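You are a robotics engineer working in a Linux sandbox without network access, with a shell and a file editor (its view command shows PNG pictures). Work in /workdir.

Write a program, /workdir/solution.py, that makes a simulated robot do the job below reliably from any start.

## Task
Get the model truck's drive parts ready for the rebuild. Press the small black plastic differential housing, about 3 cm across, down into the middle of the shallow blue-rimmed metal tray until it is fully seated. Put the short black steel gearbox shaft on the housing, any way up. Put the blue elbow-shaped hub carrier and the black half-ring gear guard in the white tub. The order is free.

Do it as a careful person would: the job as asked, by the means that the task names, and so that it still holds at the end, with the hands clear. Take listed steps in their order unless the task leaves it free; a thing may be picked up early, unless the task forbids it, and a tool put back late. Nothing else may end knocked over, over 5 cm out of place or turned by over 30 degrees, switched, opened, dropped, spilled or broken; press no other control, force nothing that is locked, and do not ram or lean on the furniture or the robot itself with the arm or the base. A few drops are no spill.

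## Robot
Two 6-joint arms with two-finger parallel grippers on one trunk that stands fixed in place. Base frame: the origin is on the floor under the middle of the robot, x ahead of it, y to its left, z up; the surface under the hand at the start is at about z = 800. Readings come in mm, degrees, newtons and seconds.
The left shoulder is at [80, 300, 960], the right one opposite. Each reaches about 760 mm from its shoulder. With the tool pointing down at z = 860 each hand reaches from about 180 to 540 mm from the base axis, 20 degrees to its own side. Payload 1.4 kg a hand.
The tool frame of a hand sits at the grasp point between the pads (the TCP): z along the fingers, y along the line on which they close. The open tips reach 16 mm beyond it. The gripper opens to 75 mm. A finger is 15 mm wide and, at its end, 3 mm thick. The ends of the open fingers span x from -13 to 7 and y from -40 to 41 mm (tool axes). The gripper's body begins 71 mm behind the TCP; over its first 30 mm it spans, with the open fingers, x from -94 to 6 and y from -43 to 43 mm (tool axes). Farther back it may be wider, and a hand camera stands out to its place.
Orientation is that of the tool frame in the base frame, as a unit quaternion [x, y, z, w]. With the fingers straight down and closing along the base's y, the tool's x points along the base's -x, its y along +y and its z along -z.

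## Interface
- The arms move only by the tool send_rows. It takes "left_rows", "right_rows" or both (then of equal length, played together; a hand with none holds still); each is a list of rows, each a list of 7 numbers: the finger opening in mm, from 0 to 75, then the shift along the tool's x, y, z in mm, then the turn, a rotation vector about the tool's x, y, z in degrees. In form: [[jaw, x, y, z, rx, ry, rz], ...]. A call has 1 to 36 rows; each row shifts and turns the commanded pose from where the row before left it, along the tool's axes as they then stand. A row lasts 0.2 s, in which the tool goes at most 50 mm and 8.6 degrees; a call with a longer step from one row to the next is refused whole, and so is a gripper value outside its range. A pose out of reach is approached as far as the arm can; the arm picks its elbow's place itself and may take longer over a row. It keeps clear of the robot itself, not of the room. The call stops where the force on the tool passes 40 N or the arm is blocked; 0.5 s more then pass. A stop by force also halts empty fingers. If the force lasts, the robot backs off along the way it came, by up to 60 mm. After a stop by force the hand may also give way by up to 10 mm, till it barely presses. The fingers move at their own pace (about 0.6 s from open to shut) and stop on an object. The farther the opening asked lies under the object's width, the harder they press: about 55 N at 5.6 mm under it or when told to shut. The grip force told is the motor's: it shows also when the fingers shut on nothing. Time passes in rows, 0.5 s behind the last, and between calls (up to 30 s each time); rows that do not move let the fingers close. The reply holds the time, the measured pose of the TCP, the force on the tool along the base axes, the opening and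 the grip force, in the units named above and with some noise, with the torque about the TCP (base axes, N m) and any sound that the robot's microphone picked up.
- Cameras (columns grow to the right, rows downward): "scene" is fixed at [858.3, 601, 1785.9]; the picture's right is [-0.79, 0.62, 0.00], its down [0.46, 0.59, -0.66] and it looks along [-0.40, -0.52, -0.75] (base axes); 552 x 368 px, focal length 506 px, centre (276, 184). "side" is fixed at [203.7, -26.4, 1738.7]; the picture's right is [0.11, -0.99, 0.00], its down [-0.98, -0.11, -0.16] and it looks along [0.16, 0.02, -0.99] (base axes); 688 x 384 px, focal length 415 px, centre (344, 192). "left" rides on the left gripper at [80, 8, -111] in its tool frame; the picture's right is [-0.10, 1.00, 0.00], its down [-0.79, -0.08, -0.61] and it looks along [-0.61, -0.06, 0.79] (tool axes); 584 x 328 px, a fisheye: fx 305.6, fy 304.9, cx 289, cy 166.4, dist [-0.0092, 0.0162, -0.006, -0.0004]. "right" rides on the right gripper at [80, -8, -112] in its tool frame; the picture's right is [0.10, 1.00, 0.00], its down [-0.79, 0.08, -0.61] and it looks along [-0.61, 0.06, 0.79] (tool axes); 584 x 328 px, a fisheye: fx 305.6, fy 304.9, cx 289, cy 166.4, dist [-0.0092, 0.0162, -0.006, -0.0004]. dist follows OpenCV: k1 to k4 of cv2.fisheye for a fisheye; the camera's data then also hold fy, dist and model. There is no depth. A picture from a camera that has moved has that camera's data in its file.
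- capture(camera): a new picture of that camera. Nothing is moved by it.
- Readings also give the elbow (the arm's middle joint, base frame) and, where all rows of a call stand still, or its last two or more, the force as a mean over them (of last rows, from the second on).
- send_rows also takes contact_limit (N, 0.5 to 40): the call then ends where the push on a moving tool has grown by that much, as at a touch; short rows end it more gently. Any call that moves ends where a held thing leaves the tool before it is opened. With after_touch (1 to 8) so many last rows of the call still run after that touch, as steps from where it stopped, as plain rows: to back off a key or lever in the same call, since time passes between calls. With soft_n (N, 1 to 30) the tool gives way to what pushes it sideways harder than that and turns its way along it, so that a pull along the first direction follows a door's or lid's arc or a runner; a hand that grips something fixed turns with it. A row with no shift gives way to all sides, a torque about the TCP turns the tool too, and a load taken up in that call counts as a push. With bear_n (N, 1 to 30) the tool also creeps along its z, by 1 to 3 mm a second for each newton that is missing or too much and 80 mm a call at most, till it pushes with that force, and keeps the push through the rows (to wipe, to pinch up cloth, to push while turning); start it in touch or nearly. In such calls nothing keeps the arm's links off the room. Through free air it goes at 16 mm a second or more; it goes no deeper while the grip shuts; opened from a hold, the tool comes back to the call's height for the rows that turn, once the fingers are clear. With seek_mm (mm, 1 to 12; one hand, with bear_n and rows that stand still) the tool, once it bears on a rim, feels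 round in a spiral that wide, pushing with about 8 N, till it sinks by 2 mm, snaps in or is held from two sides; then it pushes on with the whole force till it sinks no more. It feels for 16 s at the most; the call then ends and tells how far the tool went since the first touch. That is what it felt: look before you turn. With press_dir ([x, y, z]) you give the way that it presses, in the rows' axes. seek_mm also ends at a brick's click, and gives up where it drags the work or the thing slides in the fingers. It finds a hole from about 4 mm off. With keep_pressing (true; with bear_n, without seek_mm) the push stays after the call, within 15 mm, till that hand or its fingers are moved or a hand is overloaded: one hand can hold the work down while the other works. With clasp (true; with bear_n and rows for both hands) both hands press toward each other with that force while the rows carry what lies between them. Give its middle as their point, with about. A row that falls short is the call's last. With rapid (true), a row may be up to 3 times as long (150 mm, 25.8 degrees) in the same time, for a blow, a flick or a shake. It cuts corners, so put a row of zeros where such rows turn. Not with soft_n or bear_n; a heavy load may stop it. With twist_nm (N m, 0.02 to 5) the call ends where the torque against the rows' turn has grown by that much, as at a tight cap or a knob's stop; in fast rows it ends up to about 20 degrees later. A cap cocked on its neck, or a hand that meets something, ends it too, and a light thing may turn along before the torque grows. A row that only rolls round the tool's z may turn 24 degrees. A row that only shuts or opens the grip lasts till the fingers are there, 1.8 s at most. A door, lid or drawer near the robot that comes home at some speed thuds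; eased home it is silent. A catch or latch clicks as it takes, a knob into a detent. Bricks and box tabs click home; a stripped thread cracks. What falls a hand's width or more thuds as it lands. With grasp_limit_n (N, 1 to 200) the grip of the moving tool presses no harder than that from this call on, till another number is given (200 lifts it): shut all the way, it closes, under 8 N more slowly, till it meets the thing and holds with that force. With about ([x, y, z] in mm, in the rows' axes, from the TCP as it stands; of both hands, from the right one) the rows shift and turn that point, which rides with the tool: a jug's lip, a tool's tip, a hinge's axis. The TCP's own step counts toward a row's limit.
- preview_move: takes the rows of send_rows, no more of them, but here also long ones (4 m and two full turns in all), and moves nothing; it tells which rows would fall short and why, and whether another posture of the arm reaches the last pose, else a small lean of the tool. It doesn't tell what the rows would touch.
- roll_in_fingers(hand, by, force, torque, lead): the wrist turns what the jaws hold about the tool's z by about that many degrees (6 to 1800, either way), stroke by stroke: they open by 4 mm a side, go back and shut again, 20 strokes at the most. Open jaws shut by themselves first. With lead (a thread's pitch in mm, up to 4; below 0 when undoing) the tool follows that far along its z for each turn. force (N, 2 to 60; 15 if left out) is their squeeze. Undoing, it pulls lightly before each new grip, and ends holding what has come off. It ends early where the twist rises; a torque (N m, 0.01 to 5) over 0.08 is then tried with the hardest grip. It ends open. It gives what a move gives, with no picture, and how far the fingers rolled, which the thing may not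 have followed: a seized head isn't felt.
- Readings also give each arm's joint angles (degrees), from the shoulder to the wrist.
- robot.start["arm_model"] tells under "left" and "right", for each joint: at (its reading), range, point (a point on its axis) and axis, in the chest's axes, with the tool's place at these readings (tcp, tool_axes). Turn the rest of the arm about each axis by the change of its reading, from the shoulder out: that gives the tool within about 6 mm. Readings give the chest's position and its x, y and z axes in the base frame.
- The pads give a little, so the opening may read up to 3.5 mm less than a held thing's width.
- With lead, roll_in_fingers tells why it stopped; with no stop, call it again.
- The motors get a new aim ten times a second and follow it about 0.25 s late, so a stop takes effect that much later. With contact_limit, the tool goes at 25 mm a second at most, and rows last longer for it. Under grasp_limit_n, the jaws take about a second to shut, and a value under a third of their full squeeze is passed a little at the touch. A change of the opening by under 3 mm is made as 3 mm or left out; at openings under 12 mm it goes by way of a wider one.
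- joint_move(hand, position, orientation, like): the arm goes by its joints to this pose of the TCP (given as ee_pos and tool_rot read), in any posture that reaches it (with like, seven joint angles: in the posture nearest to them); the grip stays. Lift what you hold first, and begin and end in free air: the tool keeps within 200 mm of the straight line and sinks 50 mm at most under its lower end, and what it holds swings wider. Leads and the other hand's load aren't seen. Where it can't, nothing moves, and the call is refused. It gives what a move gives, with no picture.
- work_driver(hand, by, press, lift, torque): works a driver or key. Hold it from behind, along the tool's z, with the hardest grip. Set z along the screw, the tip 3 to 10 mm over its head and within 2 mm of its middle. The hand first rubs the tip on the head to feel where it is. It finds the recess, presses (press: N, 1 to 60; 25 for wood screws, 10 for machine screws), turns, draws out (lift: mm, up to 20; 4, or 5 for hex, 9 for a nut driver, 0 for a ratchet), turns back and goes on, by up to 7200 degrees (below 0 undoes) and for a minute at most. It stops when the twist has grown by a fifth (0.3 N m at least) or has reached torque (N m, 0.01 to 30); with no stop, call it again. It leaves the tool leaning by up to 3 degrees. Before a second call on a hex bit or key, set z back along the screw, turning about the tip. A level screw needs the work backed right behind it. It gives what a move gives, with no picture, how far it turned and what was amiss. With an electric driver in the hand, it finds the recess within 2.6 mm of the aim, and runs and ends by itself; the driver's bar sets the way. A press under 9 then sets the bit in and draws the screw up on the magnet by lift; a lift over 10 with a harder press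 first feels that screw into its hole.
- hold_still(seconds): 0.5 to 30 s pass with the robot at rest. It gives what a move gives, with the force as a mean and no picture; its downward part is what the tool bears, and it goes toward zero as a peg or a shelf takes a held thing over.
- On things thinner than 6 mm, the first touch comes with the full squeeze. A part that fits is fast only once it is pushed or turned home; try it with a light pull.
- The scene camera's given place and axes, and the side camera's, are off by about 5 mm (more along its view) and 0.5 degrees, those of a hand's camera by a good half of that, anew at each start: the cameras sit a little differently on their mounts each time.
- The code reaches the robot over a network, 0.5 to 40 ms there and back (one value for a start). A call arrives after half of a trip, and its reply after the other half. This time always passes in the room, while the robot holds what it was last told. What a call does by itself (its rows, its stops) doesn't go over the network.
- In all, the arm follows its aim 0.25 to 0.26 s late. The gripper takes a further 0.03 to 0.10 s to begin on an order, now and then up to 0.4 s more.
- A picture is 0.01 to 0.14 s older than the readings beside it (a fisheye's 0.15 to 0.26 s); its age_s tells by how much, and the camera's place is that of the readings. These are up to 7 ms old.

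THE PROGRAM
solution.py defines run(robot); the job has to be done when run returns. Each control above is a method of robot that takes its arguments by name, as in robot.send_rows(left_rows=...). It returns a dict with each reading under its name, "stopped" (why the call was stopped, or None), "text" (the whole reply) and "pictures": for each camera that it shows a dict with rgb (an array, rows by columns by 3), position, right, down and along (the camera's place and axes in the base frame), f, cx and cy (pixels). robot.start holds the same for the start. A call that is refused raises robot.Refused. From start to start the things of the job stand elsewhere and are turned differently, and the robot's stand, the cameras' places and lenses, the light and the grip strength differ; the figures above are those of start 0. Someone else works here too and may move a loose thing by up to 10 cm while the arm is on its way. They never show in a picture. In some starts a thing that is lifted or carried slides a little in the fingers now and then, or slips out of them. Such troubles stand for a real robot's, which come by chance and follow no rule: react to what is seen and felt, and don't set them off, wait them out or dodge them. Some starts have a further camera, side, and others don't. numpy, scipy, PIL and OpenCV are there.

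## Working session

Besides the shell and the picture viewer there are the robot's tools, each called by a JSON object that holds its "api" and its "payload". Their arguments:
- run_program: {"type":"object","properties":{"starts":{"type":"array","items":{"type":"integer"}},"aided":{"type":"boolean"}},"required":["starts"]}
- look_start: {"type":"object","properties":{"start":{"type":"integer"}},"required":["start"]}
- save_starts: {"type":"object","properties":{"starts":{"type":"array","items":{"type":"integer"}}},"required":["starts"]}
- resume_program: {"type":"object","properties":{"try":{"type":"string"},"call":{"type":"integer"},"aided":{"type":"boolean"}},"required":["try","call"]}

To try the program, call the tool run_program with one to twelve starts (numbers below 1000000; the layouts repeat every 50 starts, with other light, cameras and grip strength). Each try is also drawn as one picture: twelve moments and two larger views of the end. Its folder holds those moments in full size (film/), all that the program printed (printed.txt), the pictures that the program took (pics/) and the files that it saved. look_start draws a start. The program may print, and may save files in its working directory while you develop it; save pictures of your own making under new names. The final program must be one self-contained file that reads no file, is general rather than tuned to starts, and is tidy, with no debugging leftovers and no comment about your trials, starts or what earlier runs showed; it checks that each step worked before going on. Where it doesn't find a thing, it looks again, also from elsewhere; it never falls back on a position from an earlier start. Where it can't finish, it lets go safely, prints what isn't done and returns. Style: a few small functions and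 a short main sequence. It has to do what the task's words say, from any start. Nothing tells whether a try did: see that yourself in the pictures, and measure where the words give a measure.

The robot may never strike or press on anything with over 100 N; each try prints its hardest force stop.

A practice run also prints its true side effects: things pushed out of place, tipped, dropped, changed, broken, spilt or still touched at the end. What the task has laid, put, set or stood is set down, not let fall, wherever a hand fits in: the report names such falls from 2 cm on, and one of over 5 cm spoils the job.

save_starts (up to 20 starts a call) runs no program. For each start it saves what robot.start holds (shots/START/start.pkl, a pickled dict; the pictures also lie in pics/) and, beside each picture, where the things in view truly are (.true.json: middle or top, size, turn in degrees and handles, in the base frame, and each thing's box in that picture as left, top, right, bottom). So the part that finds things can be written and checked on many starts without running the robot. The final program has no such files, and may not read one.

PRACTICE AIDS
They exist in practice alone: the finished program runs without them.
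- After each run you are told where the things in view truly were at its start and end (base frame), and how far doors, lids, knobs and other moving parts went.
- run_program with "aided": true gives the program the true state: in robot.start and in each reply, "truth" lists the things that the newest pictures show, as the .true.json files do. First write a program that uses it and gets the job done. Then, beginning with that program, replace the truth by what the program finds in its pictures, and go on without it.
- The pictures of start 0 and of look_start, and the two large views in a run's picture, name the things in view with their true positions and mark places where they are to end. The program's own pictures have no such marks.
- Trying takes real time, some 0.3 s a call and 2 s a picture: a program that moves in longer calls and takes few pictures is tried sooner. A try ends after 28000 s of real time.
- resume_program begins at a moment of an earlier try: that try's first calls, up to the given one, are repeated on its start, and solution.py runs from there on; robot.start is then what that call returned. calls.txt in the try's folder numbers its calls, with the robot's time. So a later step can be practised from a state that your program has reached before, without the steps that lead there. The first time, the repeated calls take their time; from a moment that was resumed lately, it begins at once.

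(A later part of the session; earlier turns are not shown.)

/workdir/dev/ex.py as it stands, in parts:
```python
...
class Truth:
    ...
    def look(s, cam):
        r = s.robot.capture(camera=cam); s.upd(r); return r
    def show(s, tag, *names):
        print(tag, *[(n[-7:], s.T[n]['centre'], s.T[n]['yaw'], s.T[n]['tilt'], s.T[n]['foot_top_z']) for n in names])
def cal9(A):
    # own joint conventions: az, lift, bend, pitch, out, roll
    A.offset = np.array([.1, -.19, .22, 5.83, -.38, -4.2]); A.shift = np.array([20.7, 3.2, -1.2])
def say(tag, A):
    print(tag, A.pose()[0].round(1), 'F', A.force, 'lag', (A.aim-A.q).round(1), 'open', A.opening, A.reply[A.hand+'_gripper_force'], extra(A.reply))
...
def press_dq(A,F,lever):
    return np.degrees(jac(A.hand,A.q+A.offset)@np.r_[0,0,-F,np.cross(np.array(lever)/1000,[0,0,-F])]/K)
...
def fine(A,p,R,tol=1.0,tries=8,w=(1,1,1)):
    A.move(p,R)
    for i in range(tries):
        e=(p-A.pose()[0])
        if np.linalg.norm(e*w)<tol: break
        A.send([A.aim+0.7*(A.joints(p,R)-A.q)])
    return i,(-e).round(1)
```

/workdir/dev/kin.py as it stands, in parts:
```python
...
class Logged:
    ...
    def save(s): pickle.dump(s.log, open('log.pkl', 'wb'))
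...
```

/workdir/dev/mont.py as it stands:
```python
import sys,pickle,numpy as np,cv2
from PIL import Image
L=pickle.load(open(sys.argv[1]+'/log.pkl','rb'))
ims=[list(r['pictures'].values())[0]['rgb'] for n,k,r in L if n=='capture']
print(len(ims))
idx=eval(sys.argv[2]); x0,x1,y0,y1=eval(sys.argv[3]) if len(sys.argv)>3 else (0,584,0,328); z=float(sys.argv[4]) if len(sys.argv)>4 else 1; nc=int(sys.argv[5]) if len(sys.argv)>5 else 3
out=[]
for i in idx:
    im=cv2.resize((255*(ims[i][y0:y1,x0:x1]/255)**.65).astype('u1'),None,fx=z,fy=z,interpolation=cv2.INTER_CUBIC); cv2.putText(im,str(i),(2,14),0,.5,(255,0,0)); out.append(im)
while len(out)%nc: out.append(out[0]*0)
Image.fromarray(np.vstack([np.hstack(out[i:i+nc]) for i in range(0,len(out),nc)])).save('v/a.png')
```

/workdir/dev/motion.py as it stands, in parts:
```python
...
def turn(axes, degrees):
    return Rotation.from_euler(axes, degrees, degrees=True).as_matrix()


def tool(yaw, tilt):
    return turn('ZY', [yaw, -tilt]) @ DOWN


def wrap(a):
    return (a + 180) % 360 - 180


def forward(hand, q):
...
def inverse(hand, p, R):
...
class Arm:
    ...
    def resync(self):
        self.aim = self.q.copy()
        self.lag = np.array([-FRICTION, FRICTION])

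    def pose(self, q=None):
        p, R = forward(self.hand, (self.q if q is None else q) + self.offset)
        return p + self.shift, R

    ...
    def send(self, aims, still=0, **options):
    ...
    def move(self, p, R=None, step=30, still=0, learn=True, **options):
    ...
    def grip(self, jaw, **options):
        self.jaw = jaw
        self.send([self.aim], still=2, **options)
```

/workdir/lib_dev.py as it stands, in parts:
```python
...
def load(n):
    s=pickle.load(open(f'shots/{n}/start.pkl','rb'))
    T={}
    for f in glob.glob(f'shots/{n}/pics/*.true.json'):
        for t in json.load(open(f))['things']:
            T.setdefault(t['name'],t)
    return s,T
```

{"api": "resume_program", "payload": {"try": "011_start9", "call": 45, "aided": true}}

```text
start 9: the program ran to its end; ended at 77 s after 43 calls; force stops 1, the hardest at 42 N; side effects: tray blue was pushed out of place; diff housing is still touched; picture: runs/012_start9/film.png
truly, at the start (base frame, mm): differential housing middle [409.0, 58.0, 806.0], turned 49.0 degrees; blue parts tray top [624.0, 33.0, 802.0], turned 58.0 degrees; gearbox shaft middle [421.0, -85.0, 805.0], turned -177.0 degrees; blue hub carrier middle [286.0, -82.0, 808.0], turned -21.0 degrees; screw tub middle [521.0, -105.0, 834.0], turned -91.0 degrees; gear guard middle [517.0, 50.0, 810.0], turned -84.0 degrees; 8 mm socket screw middle [565.0, 324.0, 804.0], turned -90.0 degrees; swollen battery pack middle [575.0, -300.0, 815.0], turned -85.0 degrees; front right wheel hub middle [567.0, 409.0, 854.0], turned to 0.0 degrees (shut 0.0, open 360.0); wire offcut middle [580.0, 265.0, 804.0], turned -90.0 degrees; outer pack socket middle [626.0, 308.0, 806.0], turned -16.0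 degrees; wire offcut middle [620.0, 246.0, 804.0], turned -90.0 degrees; black battery lead middle [643.0, 386.0, 852.0]; red battery lead middle [649.0, 384.0, 853.0]; slanted shim middle [675.0, 360.0, 804.0], turned -108.0 degrees; wide wedge shim middle [681.0, 343.0, 804.0], turned -90.0 degrees
truly, at the end (base frame, mm): differential housing middle [447.0, 184.0, 834.0], turned 51.0 degrees; blue parts tray top [429.0, 187.0, 802.0], turned 68.0 degrees; gearbox shaft middle [421.0, -85.0, 805.0], turned -177.0 degrees; blue hub carrier middle [286.0, -82.0, 808.0], turned -21.0 degrees; screw tub middle [521.0, -105.0, 834.0], turned -91.0 degrees; gear guard middle [517.0, 50.0, 810.0], turned -84.0 degrees; blue parts tray middle [426.0, 186.0, 806.0], turned 88.0 degrees; wire offcut middle [580.0, 265.0, 804.0], turned -90.0 degrees; wire offcut middle [620.0, 246.0, 804.0], turned -90.0 degrees; 8 mm socket screw middle [565.0, 324.0, 804.0], turned -90.0 degrees; swollen battery pack middle [575.0, -300.0, 815.0], turned -85.0 degrees; outer pack socket middle [626.0, 308.0, 806.0], turned -16.0 degrees; 16 mm socket screw middle [697.0, 261.0, 804.0], turned -90.0 degrees; front right wheel hub middle [567.0, 409.0, 854.0], turned to 0.0 degrees (shut 0.0, open 360.0); black battery lead middle [643.0, 386.0, 852.0]; wide wedge shim middle [681.0, 343.0, 804.0], turned -90.0 degrees
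truly, parts that move: front right wheel hub turns from 0 (shut) to 360 (open) degrees: 0 at the start, 0 to 0 on the way, 0 at the end; steering wheel turns from -35 (shut) to 35 (open) degrees: -0 at the start, -0 to -0 on the way, -0 at the end
open ('housing', [453.0, 183.0, 808.0], 32.0, 0, [802.0, 815.0])
up ('housing', [453.0, 183.0, 808.0], 32.0, 0, [802.0, 815.0])
{'name': 'blue parts tray', 'top': [451.0, 185.0, 802.0], 'size': [44.0, 28.0], 'yaw': 66.0}
(7, array([-0.6, -0.6, -1.7]))
touch [453.7 185.  829.8] F [ 0.59 -0.73  8.49] lag [-0.1 -1.   0.2 -0.8 -0.3  0.1] open 0.0 0.0 []
[453.01342149 185.21809872 813.66853784]
5 [453.7 185.3 829.5] F [ 2.57 -2.37  9.66] lag [-0.1 -1.4  0.6 -0.6  0.3 -0.1] open 0.0 0.1 []
   ('housing', [453.0, 181.0, 808.0], 32.0, 0, [802.0, 815.0])
15 [453.6 185.2 827. ] F [ 0.73 -0.9  18.32] lag [-0.1 -3.7  2.  -1.7  0.6 -0. ] open 0.0 0.0 []
   ('housing', [453.0, 181.0, 808.0], 32.0, 0, [802.0, 815.0])
25 [453.3 185.4 824.7] F [-2.31 -0.34 26.18] lag [-0.2 -6.   3.5 -3.   1.  -0.2] open 0.0 0.0 []
   ('housing', [453.0, 181.0, 808.0], 32.0, 0, [802.0, 815.0])
35 [450.  186.  817.8] F [-0.84 -0.66 33.67] lag [-0.2 -8.   4.3 -4.1  1.3 -0.2] open 0.0 0.0 []
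   ('housing', [453.0, 181.0, 808.0], 32.0, 0, [802.0, 815.0])
45 [446.4 186.1 830.1] F [-0.3  0.6  6.8] lag [0. 0. 0. 0. 0. 0.] open 0.0 0.1 ['stops so far: 1, the hardest at 42 N', 'stopped in row 4 (left hand): the force on the tool passed its limit at 42 N (the readings are from after the stop); the commanded pose is now the measured one']
   ('housing', [453.0, 181.0, 808.0], 32.0, 0, [802.0, 815.0])
after ('housing', [453.0, 181.0, 808.0], 32.0, 0, [802.0, 815.0])
(7, array([-1.3,  1.2, -3. ]))
grip [452.2 180.9 821.4] F [-1.18  0.71 -0.41] lag [-0.2  2.1 -0.6  3.4 -1.2 -0.1] open 12.9 10.7 ['stops so far: 1, the hardest at 42 N']
pull ('housing', [447.0, 184.0, 834.0], 51.0, 66, [813.0, 854.0])
{'name': 'blue parts tray', 'top': [429.0, 187.0, 802.0], 'size': [44.0, 28.0], 'yaw': 68.0}
pull [455.9 180.6 837.5] F [-1.04  0.35 -2.53] lag [ 0.1  2.1 -1.5  4.3 -0.8  0.1] open 12.9 11.1 ['stops so far: 1, the hardest at 42 N']
```

```bash
cd /workdir; python dev/mont.py runs/012_start9 "[0,1,3,7,8,9]" "(170,410,90,290)" 2 3
```

```text
11
```

View /workdir/v/a.png

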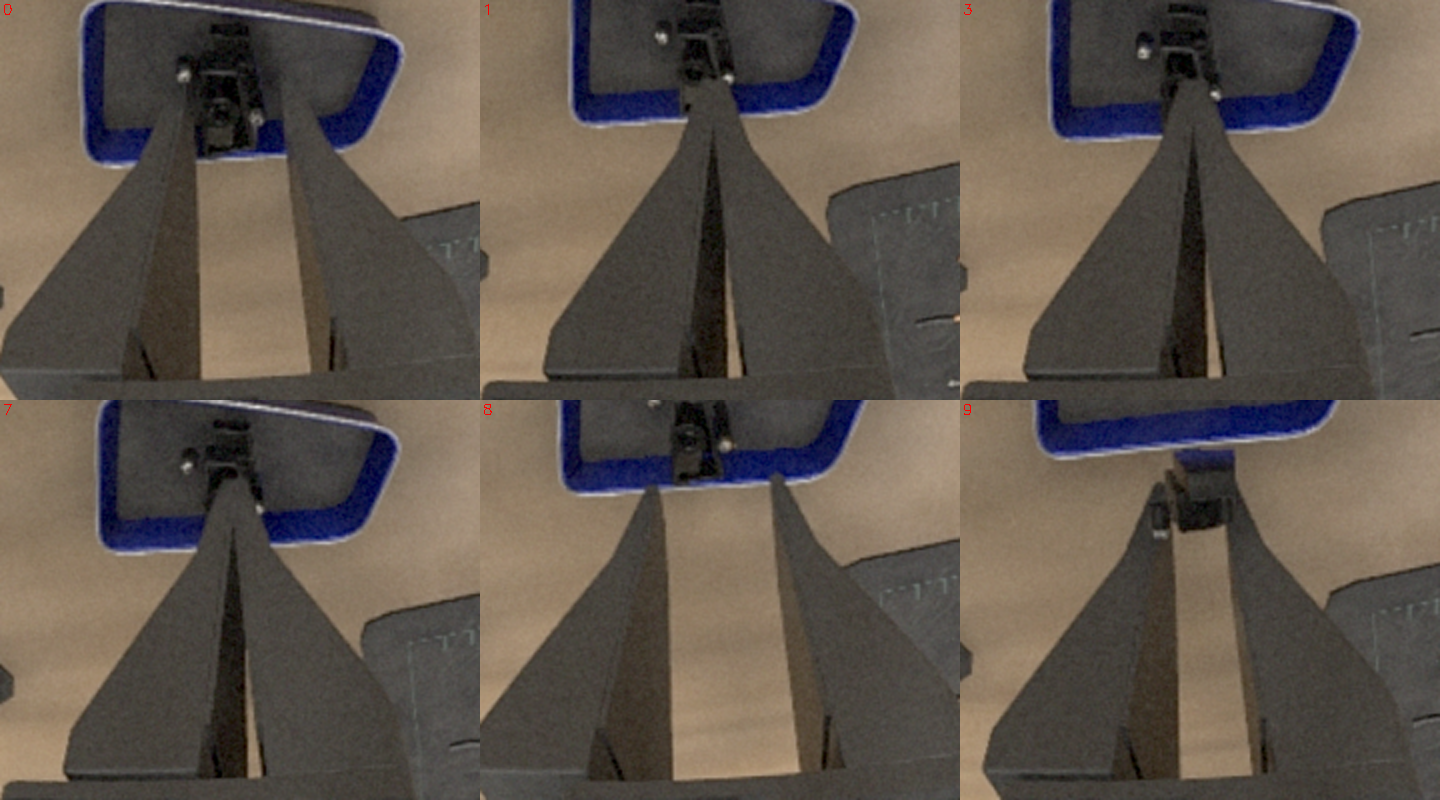

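```bash
cd /workdir; cat runs/012_start9/calls.txt | tr '\n' ';' | tail -c 1100; python - <<'E'
import pickle
L=pickle.load(open('runs/012_start9/log.pkl','rb'))
for i,(n,k,r) in enumerate(L):
    if n=='send_rows' and i>26: print(i,r['t'],len(k['left_rows']),r['left_ee_pos'],r['left_force'],r['left_opening'],r['left_joint angles'])
E
```

```text
nd_rows;33 33.1 s capture;34 33.1 s capture;35 34.9 s send_rows;36 35.6 s send_rows;37 36.4 s send_rows;38 37.1 s send_rows;39 37.9 s send_rows;40 38.6 s send_rows;41 39.3 s send_rows;42 40.1 s send_rows;43 40.8 s send_rows;44 40.9 s capture;45 42.0 s send_rows;46 43.4 s send_rows;47 43.4 s capture;48 44.4 s send_rows;49 46.1 s send_rows;50 46.2 s capture;51 46.2 s capture;52 47.0 s send_rows;53 47.7 s send_rows;54 48.5 s send_rows;55 49.2 s send_rows;56 49.9 s send_rows;57 50.7 s send_rows;58 51.4 s send_rows;59 52.2 s send_rows;60 52.9 s send_rows;61 54.1 s send_rows;62 56.0 s send_rows;63 56.0 s capture;64 58.0 s send_rows;65 58.1 s capture;66 60.0 s send_rows;67 60.0 s capture;68 62.0 s send_rows;69 62.0 s capture;70 63.3 s send_rows;71 63.3 s capture;72 64.5 s send_rows;73 65.2 s send_rows;74 66.5 s send_rows;75 66.6 s capture;76 67.3 s send_rows;77 68.1 s send_rows;78 68.8 s send_rows;79 69.6 s send_rows;80 70.3 s send_rows;81 71.1 s send_rows;82 71.8 s send_rows;83 72.6 s send_rows;84 73.3 s send_rows;85 75.3 s send_rows;86 77.2 s send_rows;87 77.2 s capture;88 77.3 s capture;27 64.5 3 [452.3, 178.0, 831.6] [2.5, -0.2, 7.3] 0.0 [17.2, 37.3, 0.0, 88.3, 44.9, 90.7, 3.3]
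28 65.2 1 [467.6, 175.3, 841.8] [2.2, -0.4, -0.2] 0.0 [17.4, 37.1, 0.0, 86.2, 44.2, 92.0, 3.7]
29 66.5 3 [468.0, 175.1, 841.7] [-2.5, 1.4, -1.2] 25.9 [17.4, 37.2, 0.0, 86.2, 44.1, 92.0, 3.8]
31 67.3 1 [479.2, 169.2, 826.8] [-1.2, -0.3, 4.2] 25.9 [17.7, 38.9, 0.0, 87.1, 39.0, 92.0, 3.8]
32 68.1 1 [470.6, 170.7, 822.3] [0.9, 1.5, 3.6] 25.9 [17.7, 39.3, 0.0, 87.4, 40.4, 91.7, 3.8]
33 68.8 1 [464.7, 170.9, 822.0] [4.8, -0.8, 4.0] 25.9 [18.0, 38.9, 0.0, 88.0, 41.1, 91.7, 3.9]
34 69.6 1 [455.0, 173.3, 821.6] [5.3, -0.8, 2.5] 25.9 [17.9, 38.7, 0.0, 88.5, 42.8, 91.4, 4.1]
35 70.3 1 [450.3, 175.1, 821.8] [-0.9, 0.2, 0.4] 25.9 [17.9, 38.7, 0.0, 88.6, 44.0, 91.4, 3.8]
36 71.1 1 [450.3, 175.2, 822.2] [0.4, 0.7, -0.1] 25.9 [17.9, 38.6, 0.0, 88.6, 44.0, 91.4, 3.8]
37 71.8 1 [451.8, 175.2, 823.0] [-2.1, 2.6, -0.1] 25.9 [17.9, 38.6, 0.0, 88.3, 44.0, 91.6, 3.9]
38 72.6 1 [457.8, 174.2, 823.2] [-1.1, 0.1, -0.2] 25.9 [17.7, 38.6, 0.0, 88.3, 42.6, 91.5, 3.8]
39 73.3 1 [457.2, 173.6, 823.3] [-2.2, 0.6, -1.6] 25.9 [17.9, 38.5, 0.0, 88.3, 42.8, 91.5, 3.8]
40 75.3 3 [457.6, 173.1, 823.5] [-1.2, 0.3, -0.4] 12.9 [17.9, 38.5, 0.0, 88.2, 42.7, 91.5, 3.8]
41 77.2 7 [461.2, 172.9, 839.9] [2.8, -1.6, -2.0] 12.9 [17.8, 37.4, 0.0, 86.2, 45.4, 91.6, 4.0]
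```

```bash
cd /workdir; cat > solution.py <<'E'
import sys; sys.path.insert(0,'/workdir/dev')
from ex import *
def run(robot):
    robot = Logged(robot); W = Truth(robot)
    try: main(robot, W)
    finally: robot.save()
H='differential housing'; TR='blue parts tray'
def main(robot, W):
    A = Arm(robot,'left'); cal9(A); A.jaw=0
    p,R=A.pose(); R=tool(-12,5); tip=R@[2,0,16]
    A.move(p+[0,0,25],R); A.grip(26); W.look('left'); W.look('side'); W.show('after',H)
    c=np.array(W.T[H]['centre']); print(fine(A,np.r_[c[:2],820]-tip,R)); print(fine(A,np.r_[c[:2],808]-tip,R,tries=2)); W.look('left'); W.show('pre',H)
    A.grip(0,grasp_limit_n=15); say('grip',A); W.look('left'); W.show('grip',H)
    for z in (812,816,830):
        A.move(np.r_[c[:2],z]-tip,R,step=5,still=2); W.look('left'); W.look('side'); W.show('pull',H); print(W.T[TR+' top']); say('pull',A)
E
```

```text
(no output)
```

{"api": "resume_program", "payload": {"try": "012_start9", "call": 70, "aided": true}}

```text
start 9: the program ran to its end; ended at 81 s after 27 calls; force stops 1, the hardest at 42 N; side effects: tray blue was pushed out of place; diff housing is still touched; picture: runs/013_start9/film.png
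truly, at the start (base frame, mm): differential housing middle [409.0, 58.0, 806.0], turned 49.0 degrees; blue parts tray top [624.0, 33.0, 802.0], turned 58.0 degrees; gearbox shaft middle [421.0, -85.0, 805.0], turned -177.0 degrees; blue hub carrier middle [286.0, -82.0, 808.0], turned -21.0 degrees; screw tub middle [521.0, -105.0, 834.0], turned -91.0 degrees; gear guard middle [517.0, 50.0, 810.0], turned -84.0 degrees; 8 mm socket screw middle [565.0, 324.0, 804.0], turned -90.0 degrees; swollen battery pack middle [575.0, -300.0, 815.0], turned -85.0 degrees; front right wheel hub middle [567.0, 409.0, 854.0], turned to 0.0 degrees (shut 0.0, open 360.0); wire offcut middle [580.0, 265.0, 804.0], turned -90.0 degrees; outer pack socket middle [626.0, 308.0, 806.0], turned -16.0 degrees; wire offcut middle [620.0, 246.0, 804.0], turned -90.0 degrees; black battery lead middle [643.0, 386.0, 852.0]; red battery lead middle [649.0, 384.0, 853.0]; slanted shim middle [675.0, 360.0, 804.0], turned -108.0 degrees; wide wedge shim middle [681.0, 343.0, 804.0], turned -90.0 degrees
truly, at the end (base frame, mm): differential housing middle [461.0, 179.0, 837.0], turned 34.0 degrees; blue parts tray top [457.0, 183.0, 802.0], turned 65.0 degrees; gearbox shaft middle [421.0, -85.0, 805.0], turned -177.0 degrees; blue hub carrier middle [286.0, -82.0, 808.0], turned -21.0 degrees; screw tub middle [521.0, -105.0, 834.0], turned -91.0 degrees; gear guard middle [517.0, 50.0, 810.0], turned -84.0 degrees; blue parts tray middle [453.0, 183.0, 806.0], turned 85.0 degrees; wire offcut middle [580.0, 265.0, 804.0], turned -90.0 degrees; wire offcut middle [620.0, 246.0, 804.0], turned -90.0 degrees; 8 mm socket screw middle [565.0, 324.0, 804.0], turned -90.0 degrees; swollen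 battery pack middle [575.0, -300.0, 815.0], turned -85.0 degrees; outer pack socket middle [626.0, 308.0, 806.0], turned -16.0 degrees; front right wheel hub middle [567.0, 409.0, 854.0], turned to 0.0 degrees (shut 0.0, open 360.0); black battery lead middle [643.0, 386.0, 852.0]; red battery lead middle [649.0, 384.0, 853.0]; wide wedge shim middle [681.0, 343.0, 804.0], turned -90.0 degrees
truly, parts that move: front right wheel hub turns from 0 (shut) to 360 (open) degrees: 0 at the start, 0 to 0 on the way, 0 at the end
after ('housing', [453.0, 182.0, 808.0], 32.0, 0, [802.0, 815.0])
(7, array([0.3, 0.3, 0.7]))
(1, array([ 3. , -0.8, -5.7]))
pre ('housing', [455.0, 181.0, 808.0], 30.0, 0, [802.0, 815.0])
grip [451.7 182.8 819. ] F [-1.69  0.97  1.41] lag [-0.3  0.9 -1.   3.  -0.1 -0.4] open 14.3 14.4 ['stops so far: 1, the hardest at 42 N']
grip ('housing', [455.0, 182.0, 809.0], 34.0, 3, [802.0, 816.0])
pull ('housing', [462.0, 179.0, 817.0], 34.0, 4, [810.0, 825.0])
{'name': 'blue parts tray', 'top': [457.0, 183.0, 802.0], 'size': [44.0, 28.0], 'yaw': 65.0}
pull [459.9 181.8 828.5] F [ 0.28 -0.39 -3.11] lag [-0.   2.5 -1.9  3.3 -0.3 -0.3] open 14.3 14.0 ['stops so far: 1, the hardest at 42 N']
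pull ('housing', [457.0, 180.0, 820.0], 34.0, 3, [812.0, 827.0])
{'name': 'blue parts tray', 'top': [457.0, 183.0, 802.0], 'size': [44.0, 28.0], 'yaw': 65.0}
pull [454.2 180.9 830.8] F [ 6.01 -1.86 -1.11] lag [-0.2  2.4 -0.6  3.2 -0.4 -0.3] open 14.3 13.9 ['stops so far: 1, the hardest at 42 N']
pull ('housing', [461.0, 179.0, 837.0], 34.0, 4, [830.0, 845.0])
{'name': 'blue parts tray', 'top': [457.0, 183.0, 802.0], 'size': [44.0, 28.0], 'yaw': 65.0}
pull [457.9 181.1 848.7] F [ 0.84 -0.12 -2.44] lag [-0.1  2.1 -1.8  3.2 -0.4 -0.4] open 14.3 14.8 ['stops so far: 1, the hardest at 42 N']
```

```bash
cd /workdir
cat > solution.py <<'E'
import sys; sys.path.insert(0,'/workdir/dev')
from ex import *
def run(robot):
    robot = Logged(robot); W = Truth(robot)
    try: main(robot, W)
    finally: robot.save()
H='differential housing'; TR='blue parts tray'
def main(robot, W):
    A = Arm(robot,'left'); cal9(A); A.jaw=0
    R=tool(20,5); A.move(A.pose()[0]+[0,0,10],R); tip=R@[2,0,16]
    W.look('left'); W.look('side'); W.show('held',H); t=np.array(W.T[TR+' top']['top'])
    p,R1=A.pose(); held=R1.T@(W.T[H]['centre']-p)
    for i in range(6):
        print(fine(A,t+[0,0,9]-R@held,R,w=(1,1,.3))); A.move(t+[0,0,4]-R@held,R,still=2); W.look('left'); W.show('down',H)
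        if np.abs(W.T[H]['centre'][:2]-t[:2]).max()<1.1: break
    q0=A.q.copy(); aim0=A.aim.copy()
    for F in (5,15,25,33):
        ok=A.send(A.aim+np.linspace(0,1,4)[1:,None]*(q0+press_dq(A,F,R@held)-A.aim),still=4)
        say(F,A); W.look('left'); W.show('  ',H)
    A.send(A.aim+np.linspace(0,1,4)[1:,None]*(aim0-A.aim))
    A.move(t+[0,0,20]-R@held,R,step=5,still=2); W.look('left'); W.look('side'); W.show('pull',H); print(W.T[TR+' top']); say('pull',A)
    print(fine(A,t+[0,0,9]-R@held,R,w=(1,1,.3))); A.move(t+[0,0,4]-R@held,R,still=2); A.grip(22); A.move(t+[0,0,60]-R@held,R); W.look('left'); W.show('end',H)
E
```

```text
(no output)
```

{"api": "resume_program", "payload": {"try": "013_start9", "call": 95, "aided": true}}

```text
start 9: the program ran to its end; ended at 106 s after 31 calls; force stops 1, the hardest at 42 N; side effects: tray blue was pushed out of place; picture: runs/014_start9/film.png
truly, at the start (base frame, mm): differential housing middle [409.0, 58.0, 806.0], turned 49.0 degrees; blue parts tray top [624.0, 33.0, 802.0], turned 58.0 degrees; gearbox shaft middle [421.0, -85.0, 805.0], turned -177.0 degrees; blue hub carrier middle [286.0, -82.0, 808.0], turned -21.0 degrees; screw tub middle [521.0, -105.0, 834.0], turned -91.0 degrees; gear guard middle [517.0, 50.0, 810.0], turned -84.0 degrees; 8 mm socket screw middle [565.0, 324.0, 804.0], turned -90.0 degrees; swollen battery pack middle [575.0, -300.0, 815.0], turned -85.0 degrees; front right wheel hub middle [567.0, 409.0, 854.0], turned to 0.0 degrees (shut 0.0, open 360.0); wire offcut middle [580.0, 265.0, 804.0], turned -90.0 degrees; outer pack socket middle [626.0, 308.0, 806.0], turned -16.0 degrees; wire offcut middle [620.0, 246.0, 804.0], turned -90.0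 degrees; black battery lead middle [643.0, 386.0, 852.0]; red battery lead middle [649.0, 384.0, 853.0]; slanted shim middle [675.0, 360.0, 804.0], turned -108.0 degrees; wide wedge shim middle [681.0, 343.0, 804.0], turned -90.0 degrees
truly, at the end (base frame, mm): differential housing middle [457.0, 185.0, 808.0], turned 67.0 degrees; blue parts tray top [457.0, 184.0, 802.0], turned 65.0 degrees; gearbox shaft middle [421.0, -85.0, 805.0], turned -177.0 degrees; blue hub carrier middle [286.0, -82.0, 808.0], turned -21.0 degrees; screw tub middle [521.0, -105.0, 834.0], turned -91.0 degrees; gear guard middle [517.0, 50.0, 810.0], turned -84.0 degrees; blue parts tray middle [453.0, 183.0, 806.0], turned 85.0 degrees; wire offcut middle [580.0, 265.0, 804.0], turned -90.0 degrees; 8 mm socket screw middle [565.0, 324.0, 804.0], turned -90.0 degrees; wire offcut middle [620.0, 246.0, 804.0], turned -90.0 degrees; swollen battery pack middle [575.0, -300.0, 815.0], turned -85.0 degrees; outer pack socket middle [626.0, 308.0, 806.0], turned -16.0 degrees; front right wheel hub middle [567.0, 409.0, 854.0], turned to 0.0 degrees (shut 0.0, open 360.0); black battery lead middle [643.0, 386.0, 852.0]; red battery lead middle [649.0, 384.0, 853.0]; wide wedge shim middle [681.0, 343.0, 804.0], turned -90.0 degrees
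truly, parts that move: front right wheel hub turns from 0 (shut) to 360 (open) degrees: 0 at the start, 0 to 0 on the way, 0 at the end
held ('housing', [463.0, 176.0, 854.0], 65.0, 4, [846.0, 861.0])
(2, array([-0.7, -0.4, -0.3]))
down ('housing', [457.0, 184.0, 809.0], 65.0, 4, [801.0, 817.0])
5 [452.9 185.7 819.2] F [0.83 0.18 2.01] lag [ 0.  -1.4  0.8 -0.5  0.5  0. ] open 14.3 14.2 ['stops so far: 1, the hardest at 42 N']
   ('housing', [457.0, 185.0, 809.0], 65.0, 4, [801.0, 817.0])
15 [452.5 186.4 817. ] F [-0.25  0.34 10.27] lag [-0.  -3.8  2.2 -1.2  1.5  0.1] open 14.3 14.4 ['stops so far: 1, the hardest at 42 N']
   ('housing', [457.0, 185.0, 809.0], 66.0, 4, [801.0, 817.0])
25 [452.2 186.4 814.3] F [ 0.05 -0.21 19.03] lag [ 0.1 -6.1  3.7 -1.9  2.3  0.3] open 14.7 15.6 ['stops so far: 1, the hardest at 42 N']
   ('housing', [457.0, 185.0, 809.0], 65.0, 3, [802.0, 816.0])
33 [451.3 187.3 812.1] F [-0.86  0.08 25.23] lag [ 0.  -8.   4.7 -2.7  3.   0.4] open 14.7 15.2 ['stops so far: 1, the hardest at 42 N']
   ('housing', [457.0, 185.0, 809.0], 65.0, 2, [802.0, 816.0])
pull ('housing', [457.0, 185.0, 822.0], 65.0, 3, [814.0, 829.0])
{'name': 'blue parts tray', 'top': [457.0, 184.0, 802.0], 'size': [44.0, 28.0], 'yaw': 65.0}
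pull [453.4 185.1 832.9] F [ 0.28 -0.04 -2.48] lag [ 0.   0.3  0.6 -0.6 -0.3 -0.2] open 14.3 14.0 ['stops so far: 1, the hardest at 42 N']
(6, array([ 0.3,  0. , -1.9]))
end ('housing', [457.0, 185.0, 808.0], 67.0, 0, [802.0, 815.0])
```

```bash
cd /workdir
python - <<'E'
import sys; sys.path.insert(0,'dev')
import pickle,cv2,numpy as np
from PIL import Image
L=pickle.load(open('runs/005_start9/log.pkl','rb'))
out=[]
for i,(n,k,r) in enumerate(L):
    if n=='note' and k['name']=='gearbox shaft':
        q=L[i+1][2]; t=[t for t in q['truth'] if t['name']=='gearbox shaft' and 'box' in t]
        if not t: continue
        b=t[0]['box']; cx,cy=(b[0]+b[2])//2,(b[1]+b[3])//2
        im=cv2.getRectSubPix(q['pictures']['right']['rgb'],(80,80),(cx,cy))
        out.append(cv2.resize((255*(im/255)**.6).astype('u1'),None,fx=4,fy=4,interpolation=cv2.INTER_CUBIC))
while len(out)%5: out.append(out[0]*0)
Image.fromarray(np.vstack([np.hstack(out[i:i+5]) for i in range(0,len(out),5)])).save('v/a.png')
E
```

```text
Traceback (most recent call last):
  File "<stdin>", line 14, in <module>
ValueError: need at least one array to concatenate
```

View /workdir/v/a.png

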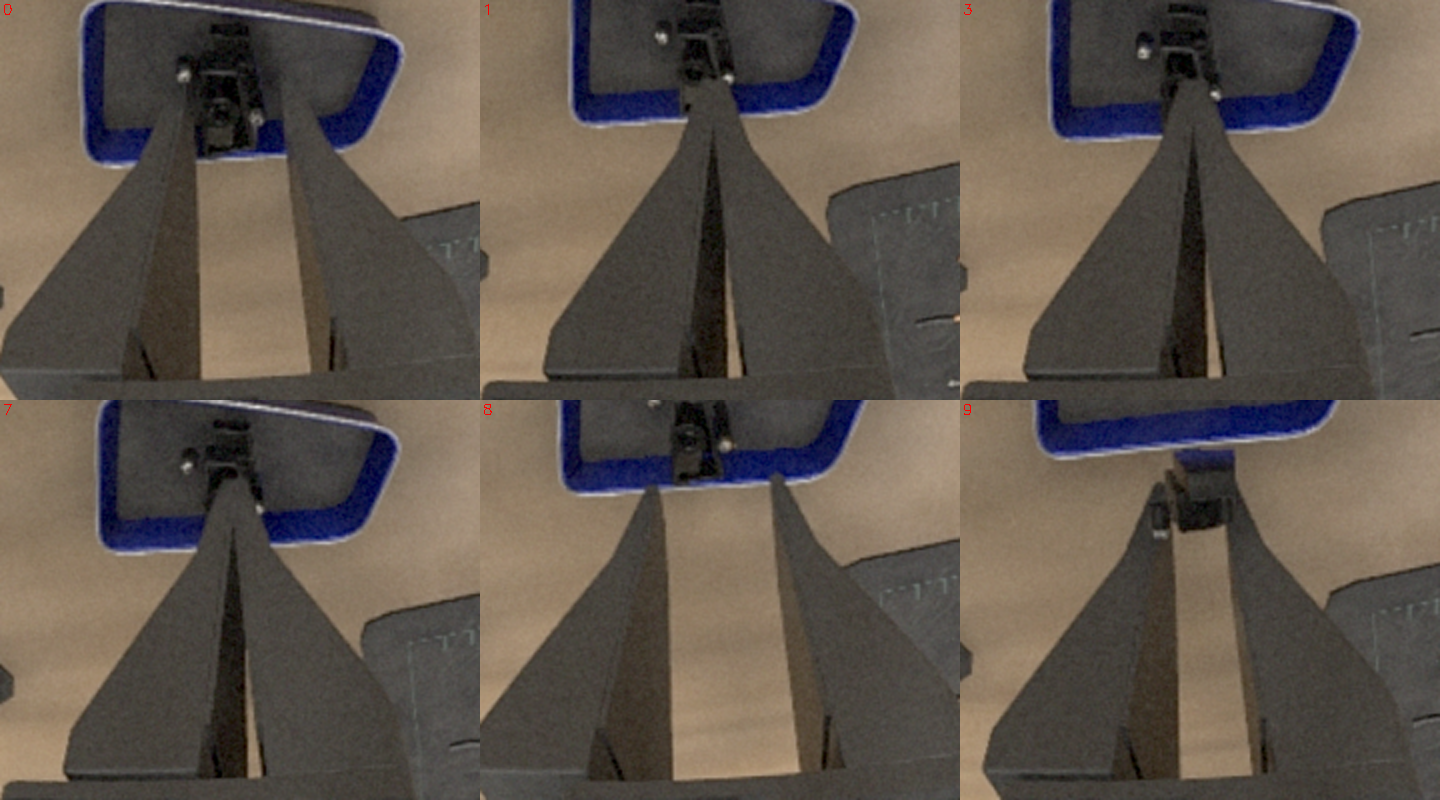

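```bash
cd /workdir; tail -2 runs/014_start9/calls.txt; cat > solution.py <<'E'
import sys; sys.path.insert(0,'/workdir/dev')
from ex import *
def run(robot):
    robot = Logged(robot); W = Truth(robot)
    try: main(robot, W)
    finally: robot.save()
H='differential housing'; TR='blue parts tray'; S='gearbox shaft'
def u(a): return np.array([np.cos(np.radians(a)),np.sin(np.radians(a)),0])
def main(robot, W):
    A = Arm(robot,'left'); cal9(A); A.jaw=24
    A.move([400,100,900],tool(-30,15))
    for i in range(3):
        W.look('side'); s=W.T[S]; yaw=wrap(s['yaw']-58+180); c=np.array(s['centre'])+6*u(yaw)
        R=tool(yaw,20); tip=R@[4,0,15]
        print(yaw,fine(A,np.r_[c[:2],825]-tip,R)); W.look('left'); W.look('side')
        if np.allclose(W.T[S]['centre'],s['centre']): break
    print(fine(A,np.r_[c[:2],804]-tip,R,tries=3)); W.look('left')
    A.grip(0,grasp_limit_n=15); say('grip',A); W.look('left'); W.show('gripped',S)
    A.move(A.pose()[0]+[-20,20,60],R); W.look('left'); W.look('side'); W.show('lifted',S)
    p,R=A.pose(); held=R.T@(W.T[S]['centre']-p); print(held)
    h=W.T[H]; t=np.r_[h['centre'][:2],819]; R=turn('z',wrap(h['yaw']-45-(W.T[S]['yaw']-58+180)))@R
    print(fine(A,t+[0,0,30]-R@held,R)); print(fine(A,t+[0,0,5]-R@held,R,w=(1,1,.5))); W.look('left'); W.show('low',S,H)
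    A.move(t+[0,0,-4]-R@held,R,still=2); W.look('left'); W.show('down',S,H); say('down',A)
    A.grip(16); W.look('left'); W.show('open',S,H)
    A.move(A.pose()[0]+[0,0,25],R,step=8,still=5); W.look('left'); W.show('away',S,H)
E
```

```text
125 105.5 s send_rows
126 105.5 s capture
```

{"api": "resume_program", "payload": {"try": "014_start9", "call": 125, "aided": true}}

```text
start 9: the program ran to its end; ended at 144 s after 50 calls; force stops 0; side effects: tray blue was pushed out of place; picture: runs/015_start9/film.png
truly, at the start (base frame, mm): differential housing middle [409.0, 58.0, 806.0], turned 49.0 degrees; blue parts tray top [624.0, 33.0, 802.0], turned 58.0 degrees; gearbox shaft middle [421.0, -85.0, 805.0], turned -177.0 degrees; blue hub carrier middle [286.0, -82.0, 808.0], turned -21.0 degrees; screw tub middle [521.0, -105.0, 834.0], turned -91.0 degrees; gear guard middle [517.0, 50.0, 810.0], turned -84.0 degrees; 8 mm socket screw middle [565.0, 324.0, 804.0], turned -90.0 degrees; swollen battery pack middle [575.0, -300.0, 815.0], turned -85.0 degrees; front right wheel hub middle [567.0, 409.0, 854.0], turned to 0.0 degrees (shut 0.0, open 360.0); wire offcut middle [580.0, 265.0, 804.0], turned -90.0 degrees; outer pack socket middle [626.0, 308.0, 806.0], turned -16.0 degrees; wire offcut middle [620.0, 246.0, 804.0], turned -90.0 degrees; black battery lead middle [643.0, 386.0, 852.0]; red battery lead middle [649.0, 384.0, 853.0]; slanted shim middle [675.0, 360.0, 804.0], turned -108.0 degrees; wide wedge shim middle [681.0, 343.0, 804.0], turned -90.0 degrees
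truly, at the end (base frame, mm): differential housing middle [458.0, 187.0, 808.0], turned 71.0 degrees; blue parts tray top [457.0, 184.0, 802.0], turned 65.0 degrees; gearbox shaft middle [466.0, 179.0, 812.0], turned -74.0 degrees; blue hub carrier middle [286.0, -82.0, 808.0], turned -21.0 degrees; screw tub middle [521.0, -105.0, 834.0], turned -91.0 degrees; gear guard middle [517.0, 50.0, 810.0], turned -84.0 degrees; blue parts tray middle [453.0, 183.0, 806.0], turned 85.0 degrees; wire offcut middle [580.0, 265.0, 804.0], turned -90.0 degrees; wire offcut middle [620.0, 246.0, 804.0], turned -90.0 degrees; 8 mm socket screw middle [565.0, 324.0, 804.0], turned -90.0 degrees; swollen battery pack middle [575.0, -300.0, 815.0], turned -85.0 degrees; outer pack socket middle [626.0, 308.0, 806.0], turned -16.0 degrees; front right wheel hub middle [567.0, 409.0, 854.0], turned to 0.0 degrees (shut 0.0, open 360.0); black battery lead middle [643.0, 386.0, 852.0]; red battery lead middle [649.0, 384.0, 853.0]; wide wedge shim middle [681.0, 343.0, 804.0], turned -90.0 degrees
truly, parts that move: front right wheel hub turns from 0 (shut) to 360 (open) degrees: 0 at the start, 0 to 0 on the way, 0 at the end; steering wheel turns from -35 (shut) to 35 (open) degrees: -0 at the start, -0 to -0 on the way, -0 at the end; throttle trigger slides from 0 (shut) to 12 (open) mm: -0 at the start, -0 to -0 on the way, -0 at the end
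-55.0 (7, array([-1.7,  0.9, -3.1]))
-72.0 (4, array([-0.6, -0.3, -0.3]))
(2, array([ 0.3,  2.7, -2.4]))
grip [ 332.6 -119.5  817.4] F [-0.65  0.79  1.17] lag [-0.4 -0.9  0.9 -0.5 -0.5 -0.8] open 8.8 21.5 ['stops so far: 1, the hardest at 42 N']
gripped ('x shaft', [331.0, -117.0, 805.0], 170.0, 0, [800.0, 810.0])
lifted ('x shaft', [311.0, -90.0, 861.0], 170.0, 1, [856.0, 866.0])
[ 9.03936365  1.27896239 11.30832027]
(2, array([ 0.6, -0.2, -0.2]))
(7, array([-2.3,  0.4, -1. ]))
low ('x shaft', [462.0, 185.0, 825.0], -101.0, 1, [820.0, 830.0]) ('housing', [457.0, 185.0, 808.0], 67.0, 0, [802.0, 815.0])
down ('x shaft', [466.0, 182.0, 820.0], -101.0, 2, [814.0, 825.0]) ('housing', [459.0, 185.0, 809.0], 66.0, 1, [802.0, 815.0])
down [464.8 181.9 831.3] F [-0.66  0.03  3.52] lag [-0.  -1.4  1.6 -0.3 -0.3 -0.1] open 8.8 21.9 ['stops so far: 1, the hardest at 42 N']
open ('x shaft', [466.0, 179.0, 812.0], -74.0, 60, [800.0, 825.0]) ('housing', [458.0, 187.0, 808.0], 71.0, 0, [802.0, 815.0])
away ('x shaft', [466.0, 179.0, 812.0], -74.0, 58, [800.0, 825.0]) ('housing', [458.0, 187.0, 808.0], 71.0, 0, [802.0, 815.0])
```

```bash
cd /workdir; python dev/mont.py runs/015_start9 "[4,6,7,8,10,11,12,13]" "(210,370,90,240)" 2.25 4
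```

```text
14
```

View /workdir/v/a.png

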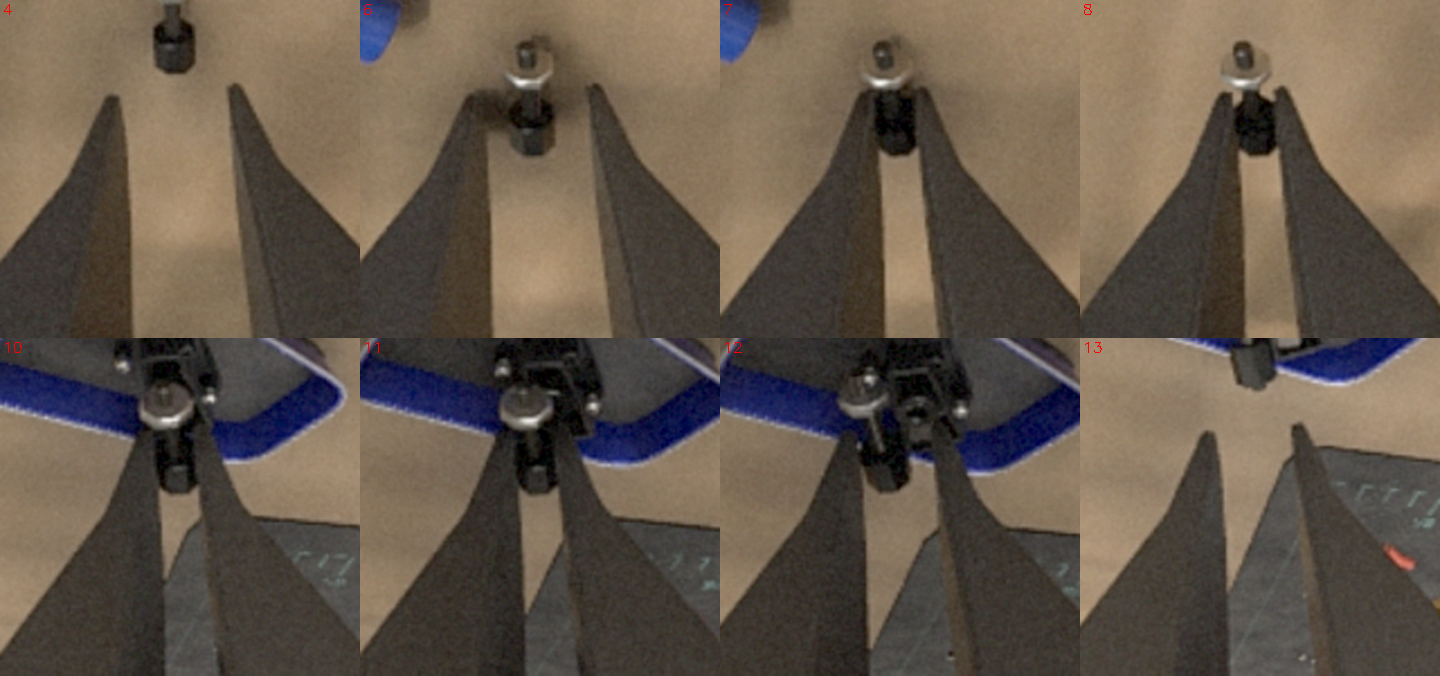

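```bash
cd /workdir; python - <<'E'
import sys; sys.path.insert(0,'dev')
from ex import *
import pickle
from kin import pose
for run,N in (('015_start9','gearbox shaft'),('014_start9','differential housing'),('013_start9','differential housing'),('011_start9','differential housing'),('008_start9','differential housing')):
  L=pickle.load(open(f'runs/{run}/log.pkl','rb')); print(run)
  last=L[0][2]
  for i,(n,k,r) in enumerate(L):
    if n=='send_rows': last=r
    if n=='capture' and k['camera']=='left' and last['left_opening']<15 and last['left_opening']>5:
        t=[t for t in r['truth'] if t['name']==N]
        if not t: continue
        q=inverse('left',*pose(last,'left')); p,R=forward('left',q+[.1,-.19,.22,5.83,-.38,-4.2]); p=p+[20.7,3.2,-1.2]
        print(i,q.round(1),p.round(1),(R.T@(t[0]['centre']-p)).round(1),t[0]['tilt'],last.get('left_mean force',last['left_force']))
E
```

```text
015_start9
28 [-58.9  42.9  60.8  46.7  -4.   16.7] [ 332.6 -119.5  817.4] [ 6.9 -0.8 10.7] 0 [-0.65, 0.79, 1.17]
30 [-59.7  53.5  65.5  53.2  -3.7  16.3] [311.3 -95.  874.6] [ 9.   1.3 11.3] 1 [4.0, -7.7, -0.3]
44 [-18.4  62.6  88.4  42.5  11.5 -30.2] [461.2 185.9 838.3] [ 3.9 -1.1 12.7] 1 [3.5, -0.9, -1.4]
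46 [-18.4  61.8  89.2  39.9  10.8 -30.1] [464.8 181.9 831.3] [ 2.6 -0.1 11.1] 2 [-0.66, 0.03, 3.52]
014_start9
2 [-15.7  55.2  70.1  64.3   3.  -31.2] [459.7 178.9 865.1] [-1.  -3.8 11.3] 4 [5.8, -1.8, -1.1]
8 [-15.1  53.   77.6  54.9   3.  -30.5] [452.9 185.8 818.8] [-2.4 -3.1 10. ] 4 [0.06, -0.12, 3.78]
10 [-15.1  53.   77.6  55.    3.  -30.5] [452.9 185.7 819.2] [-2.7 -2.  10.5] 4 [0.83, 0.18, 2.01]
12 [-15.1  52.7  77.7  54.8   3.2 -30.6] [452.5 186.4 817. ] [-3.1 -2.9  8.3] 4 [-0.25, 0.34, 10.27]
14 [-15.1  52.4  77.8  54.6   3.4 -30.8] [452.2 186.4 814.3] [-3.6 -3.   5.6] 3 [0.05, -0.21, 19.03]
16 [-15.1  52.1  77.9  54.5   3.5 -30.8] [451.3 187.3 812.1] [-4.3 -4.1  3.5] 2 [-0.86, 0.08, 25.23]
19 [-15.3  53.9  75.7  58.    3.3 -30.8] [453.4 185.1 832.9] [-2.4 -1.3 11.2] 3 [0.28, -0.04, -2.48]
013_start9
18 [-17.8  51.5  75.2  55.7   1.1  -1.3] [451.7 182.8 819. ] [-2.6 -0.1 10.2] 3 [-1.69, 0.97, 1.41]
20 [-17.5  52.2  73.9  56.    0.9  -1.3] [459.9 181.8 828.5] [-1.4 -2.2 11.7] 4 [0.28, -0.39, -3.11]
23 [-17.8  52.8  74.4  56.8   0.9  -1.4] [454.2 180.9 830.8] [-1.9 -0.3 11. ] 3 [6.01, -1.86, -1.11]
26 [-17.6  54.3  72.4  59.4   0.9  -1.4] [457.9 181.1 848.7] [-2.2 -1.4 12. ] 4 [0.84, -0.12, -2.44]
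011_start9
31 [-34.3  49.3  71.1  58.    3.5 -33.8] [408.6  58.4 819.7] [ 0.8 -1.4 12.7] 2 [0.68, -0.59, -0.35]
33 [-34.3  52.   64.3  67.9   3.4 -34. ] [408.9  57.7 867.6] [ 1.1  0.3 14.5] 19 [-1.3, 1.4, -1.3]
44 [-17.4  52.4  75.   56.7   1.3  -3.1] [451.4 184.2 826.1] [-0.5  0.  14.2] 18 [-1.1, 0.4, 1.5]
46 [-17.2  52.4  75.2  56.4   1.2  -3.1] [452.1 186.  825. ] [-0.1 -1.9 14. ] 18 [0.76, -0.91, 4.23]
48 [-17.3  52.5  75.2  56.4   1.3  -3.1] [451.7 185.  825.4] [-0.2 -0.8 14.5] 18 [4.07, -1.34, 3.48]
50 [-17.3  52.5  75.6  56.    1.2  -3.1] [451.5 185.1 824.3] [-0.5 -0.9 13.4] 16 [4.23, -1.26, 6.39]
52 [-17.3  52.3  75.5  56.    1.3  -3.1] [451.5 185.1 823.4] [-0.6 -0.8 12.5] 16 [-1.61, 0.14, 8.74]
54 [-17.3  52.3  75.6  55.8   1.3  -3.2] [451.5 185.4 822.4] [-0.8 -1.2 11.5] 16 [0.4, -0.44, 12.63]
56 [-17.3  52.   75.7  55.6   1.   -3.1] [450.6 184.7 820.4] [-0.8 -1.4 10.5] 11 [-3.27, 0.51, 16.39]
58 [-17.2  51.9  75.7  55.5   0.8  -3.1] [450.6 184.9 819.2] [-1.  -1.6  9.3] 10 [-0.07, -0.4, 21.46]
60 [-17.3  51.8  75.9  55.3   1.   -3.3] [450.3 184.8 817.8] [-1.2 -0.5  7.9] 10 [-1.52, -0.36, 25.71]
62 [-17.3  51.4  76.2  55.3   1.1  -3.4] [447.9 185.4 814.4] [-4.  -0.7  4.7] 10 [-0.96, -0.27, 28.99]
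64 [-17.3  51.   76.3  55.1   1.1  -3.3] [447.2 185.9 811.3] [-5.  -1.1  1.6] 10 [-0.24, -0.45, 32.51]
66 [-17.4  51.   76.6  54.7   1.2  -3.5] [446.9 185.6 810.1] [-5.3 -0.7  0.5] 10 [-0.14, -0.54, 36.98]
69 [-17.2  54.2  73.1  59.5   1.2  -2.8] [454.5 185.4 845.7] [-0.2 -1.2 15.8] 10 [2.7, -0.82, -2.02]
008_start9
36 [-44.7  67.1 105.3  17.5  27.9 -37.8] [402.9  57.1 821.1] [ 1.8 -0.5 15.3] 17 [0.97, -0.97, -0.3]
42 [-44.7  72.5  99.5  29.6  27.9 -37.8] [403.1  56.8 870.1] [ 1.8 -0.4 15.2] 16 [1.74, -2.16, -0.44]
49 [-26.6  34.9  44.4  36.4   1.2   3. ] [616.6  37.5 848.5] [ 2.  -2.7 14.3] 16 [2.29, -0.77, 1.32]
55 [-26.7  33.3  46.7  32.4   1.3   3. ] [617.4  36.3 826.7] [ 3.  -1.5 15.1] 16 [3.87, -1.98, -2.26]
59 [-26.7  33.1  48.   29.9   1.5   2.7] [619.9  35.1 821.5] [ 1.6 -1.2 13.5] 16 [1.77, -0.8, 3.67]
61 [-26.7  32.8  48.5  27.6   1.5   2.9] [625.1  33.5 820.1] [ 0.1 -2.5 11.9] 16 [-4.0, 1.98, 5.58]
63 [-26.5  29.1  46.4  18.5   1.5   3. ] [655.3  20.3 815.9] [-2.8 -2.4 10.4] 18 [-8.35, 3.94, 9.74]
65 [-26.3  21.   37.8  11.7   1.    3.2] [691.4   3.4 805.3] [-10.3  -3.9   6.6] 8 [-9.71, 4.25, 16.45]
67 [-26.3  13.2  12.   21.2   1.1   3.8] [732.5 -15.4 875.7] [54.3 -3.5  4.6] 22 [-30.86, 14.48, 17.78]
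```

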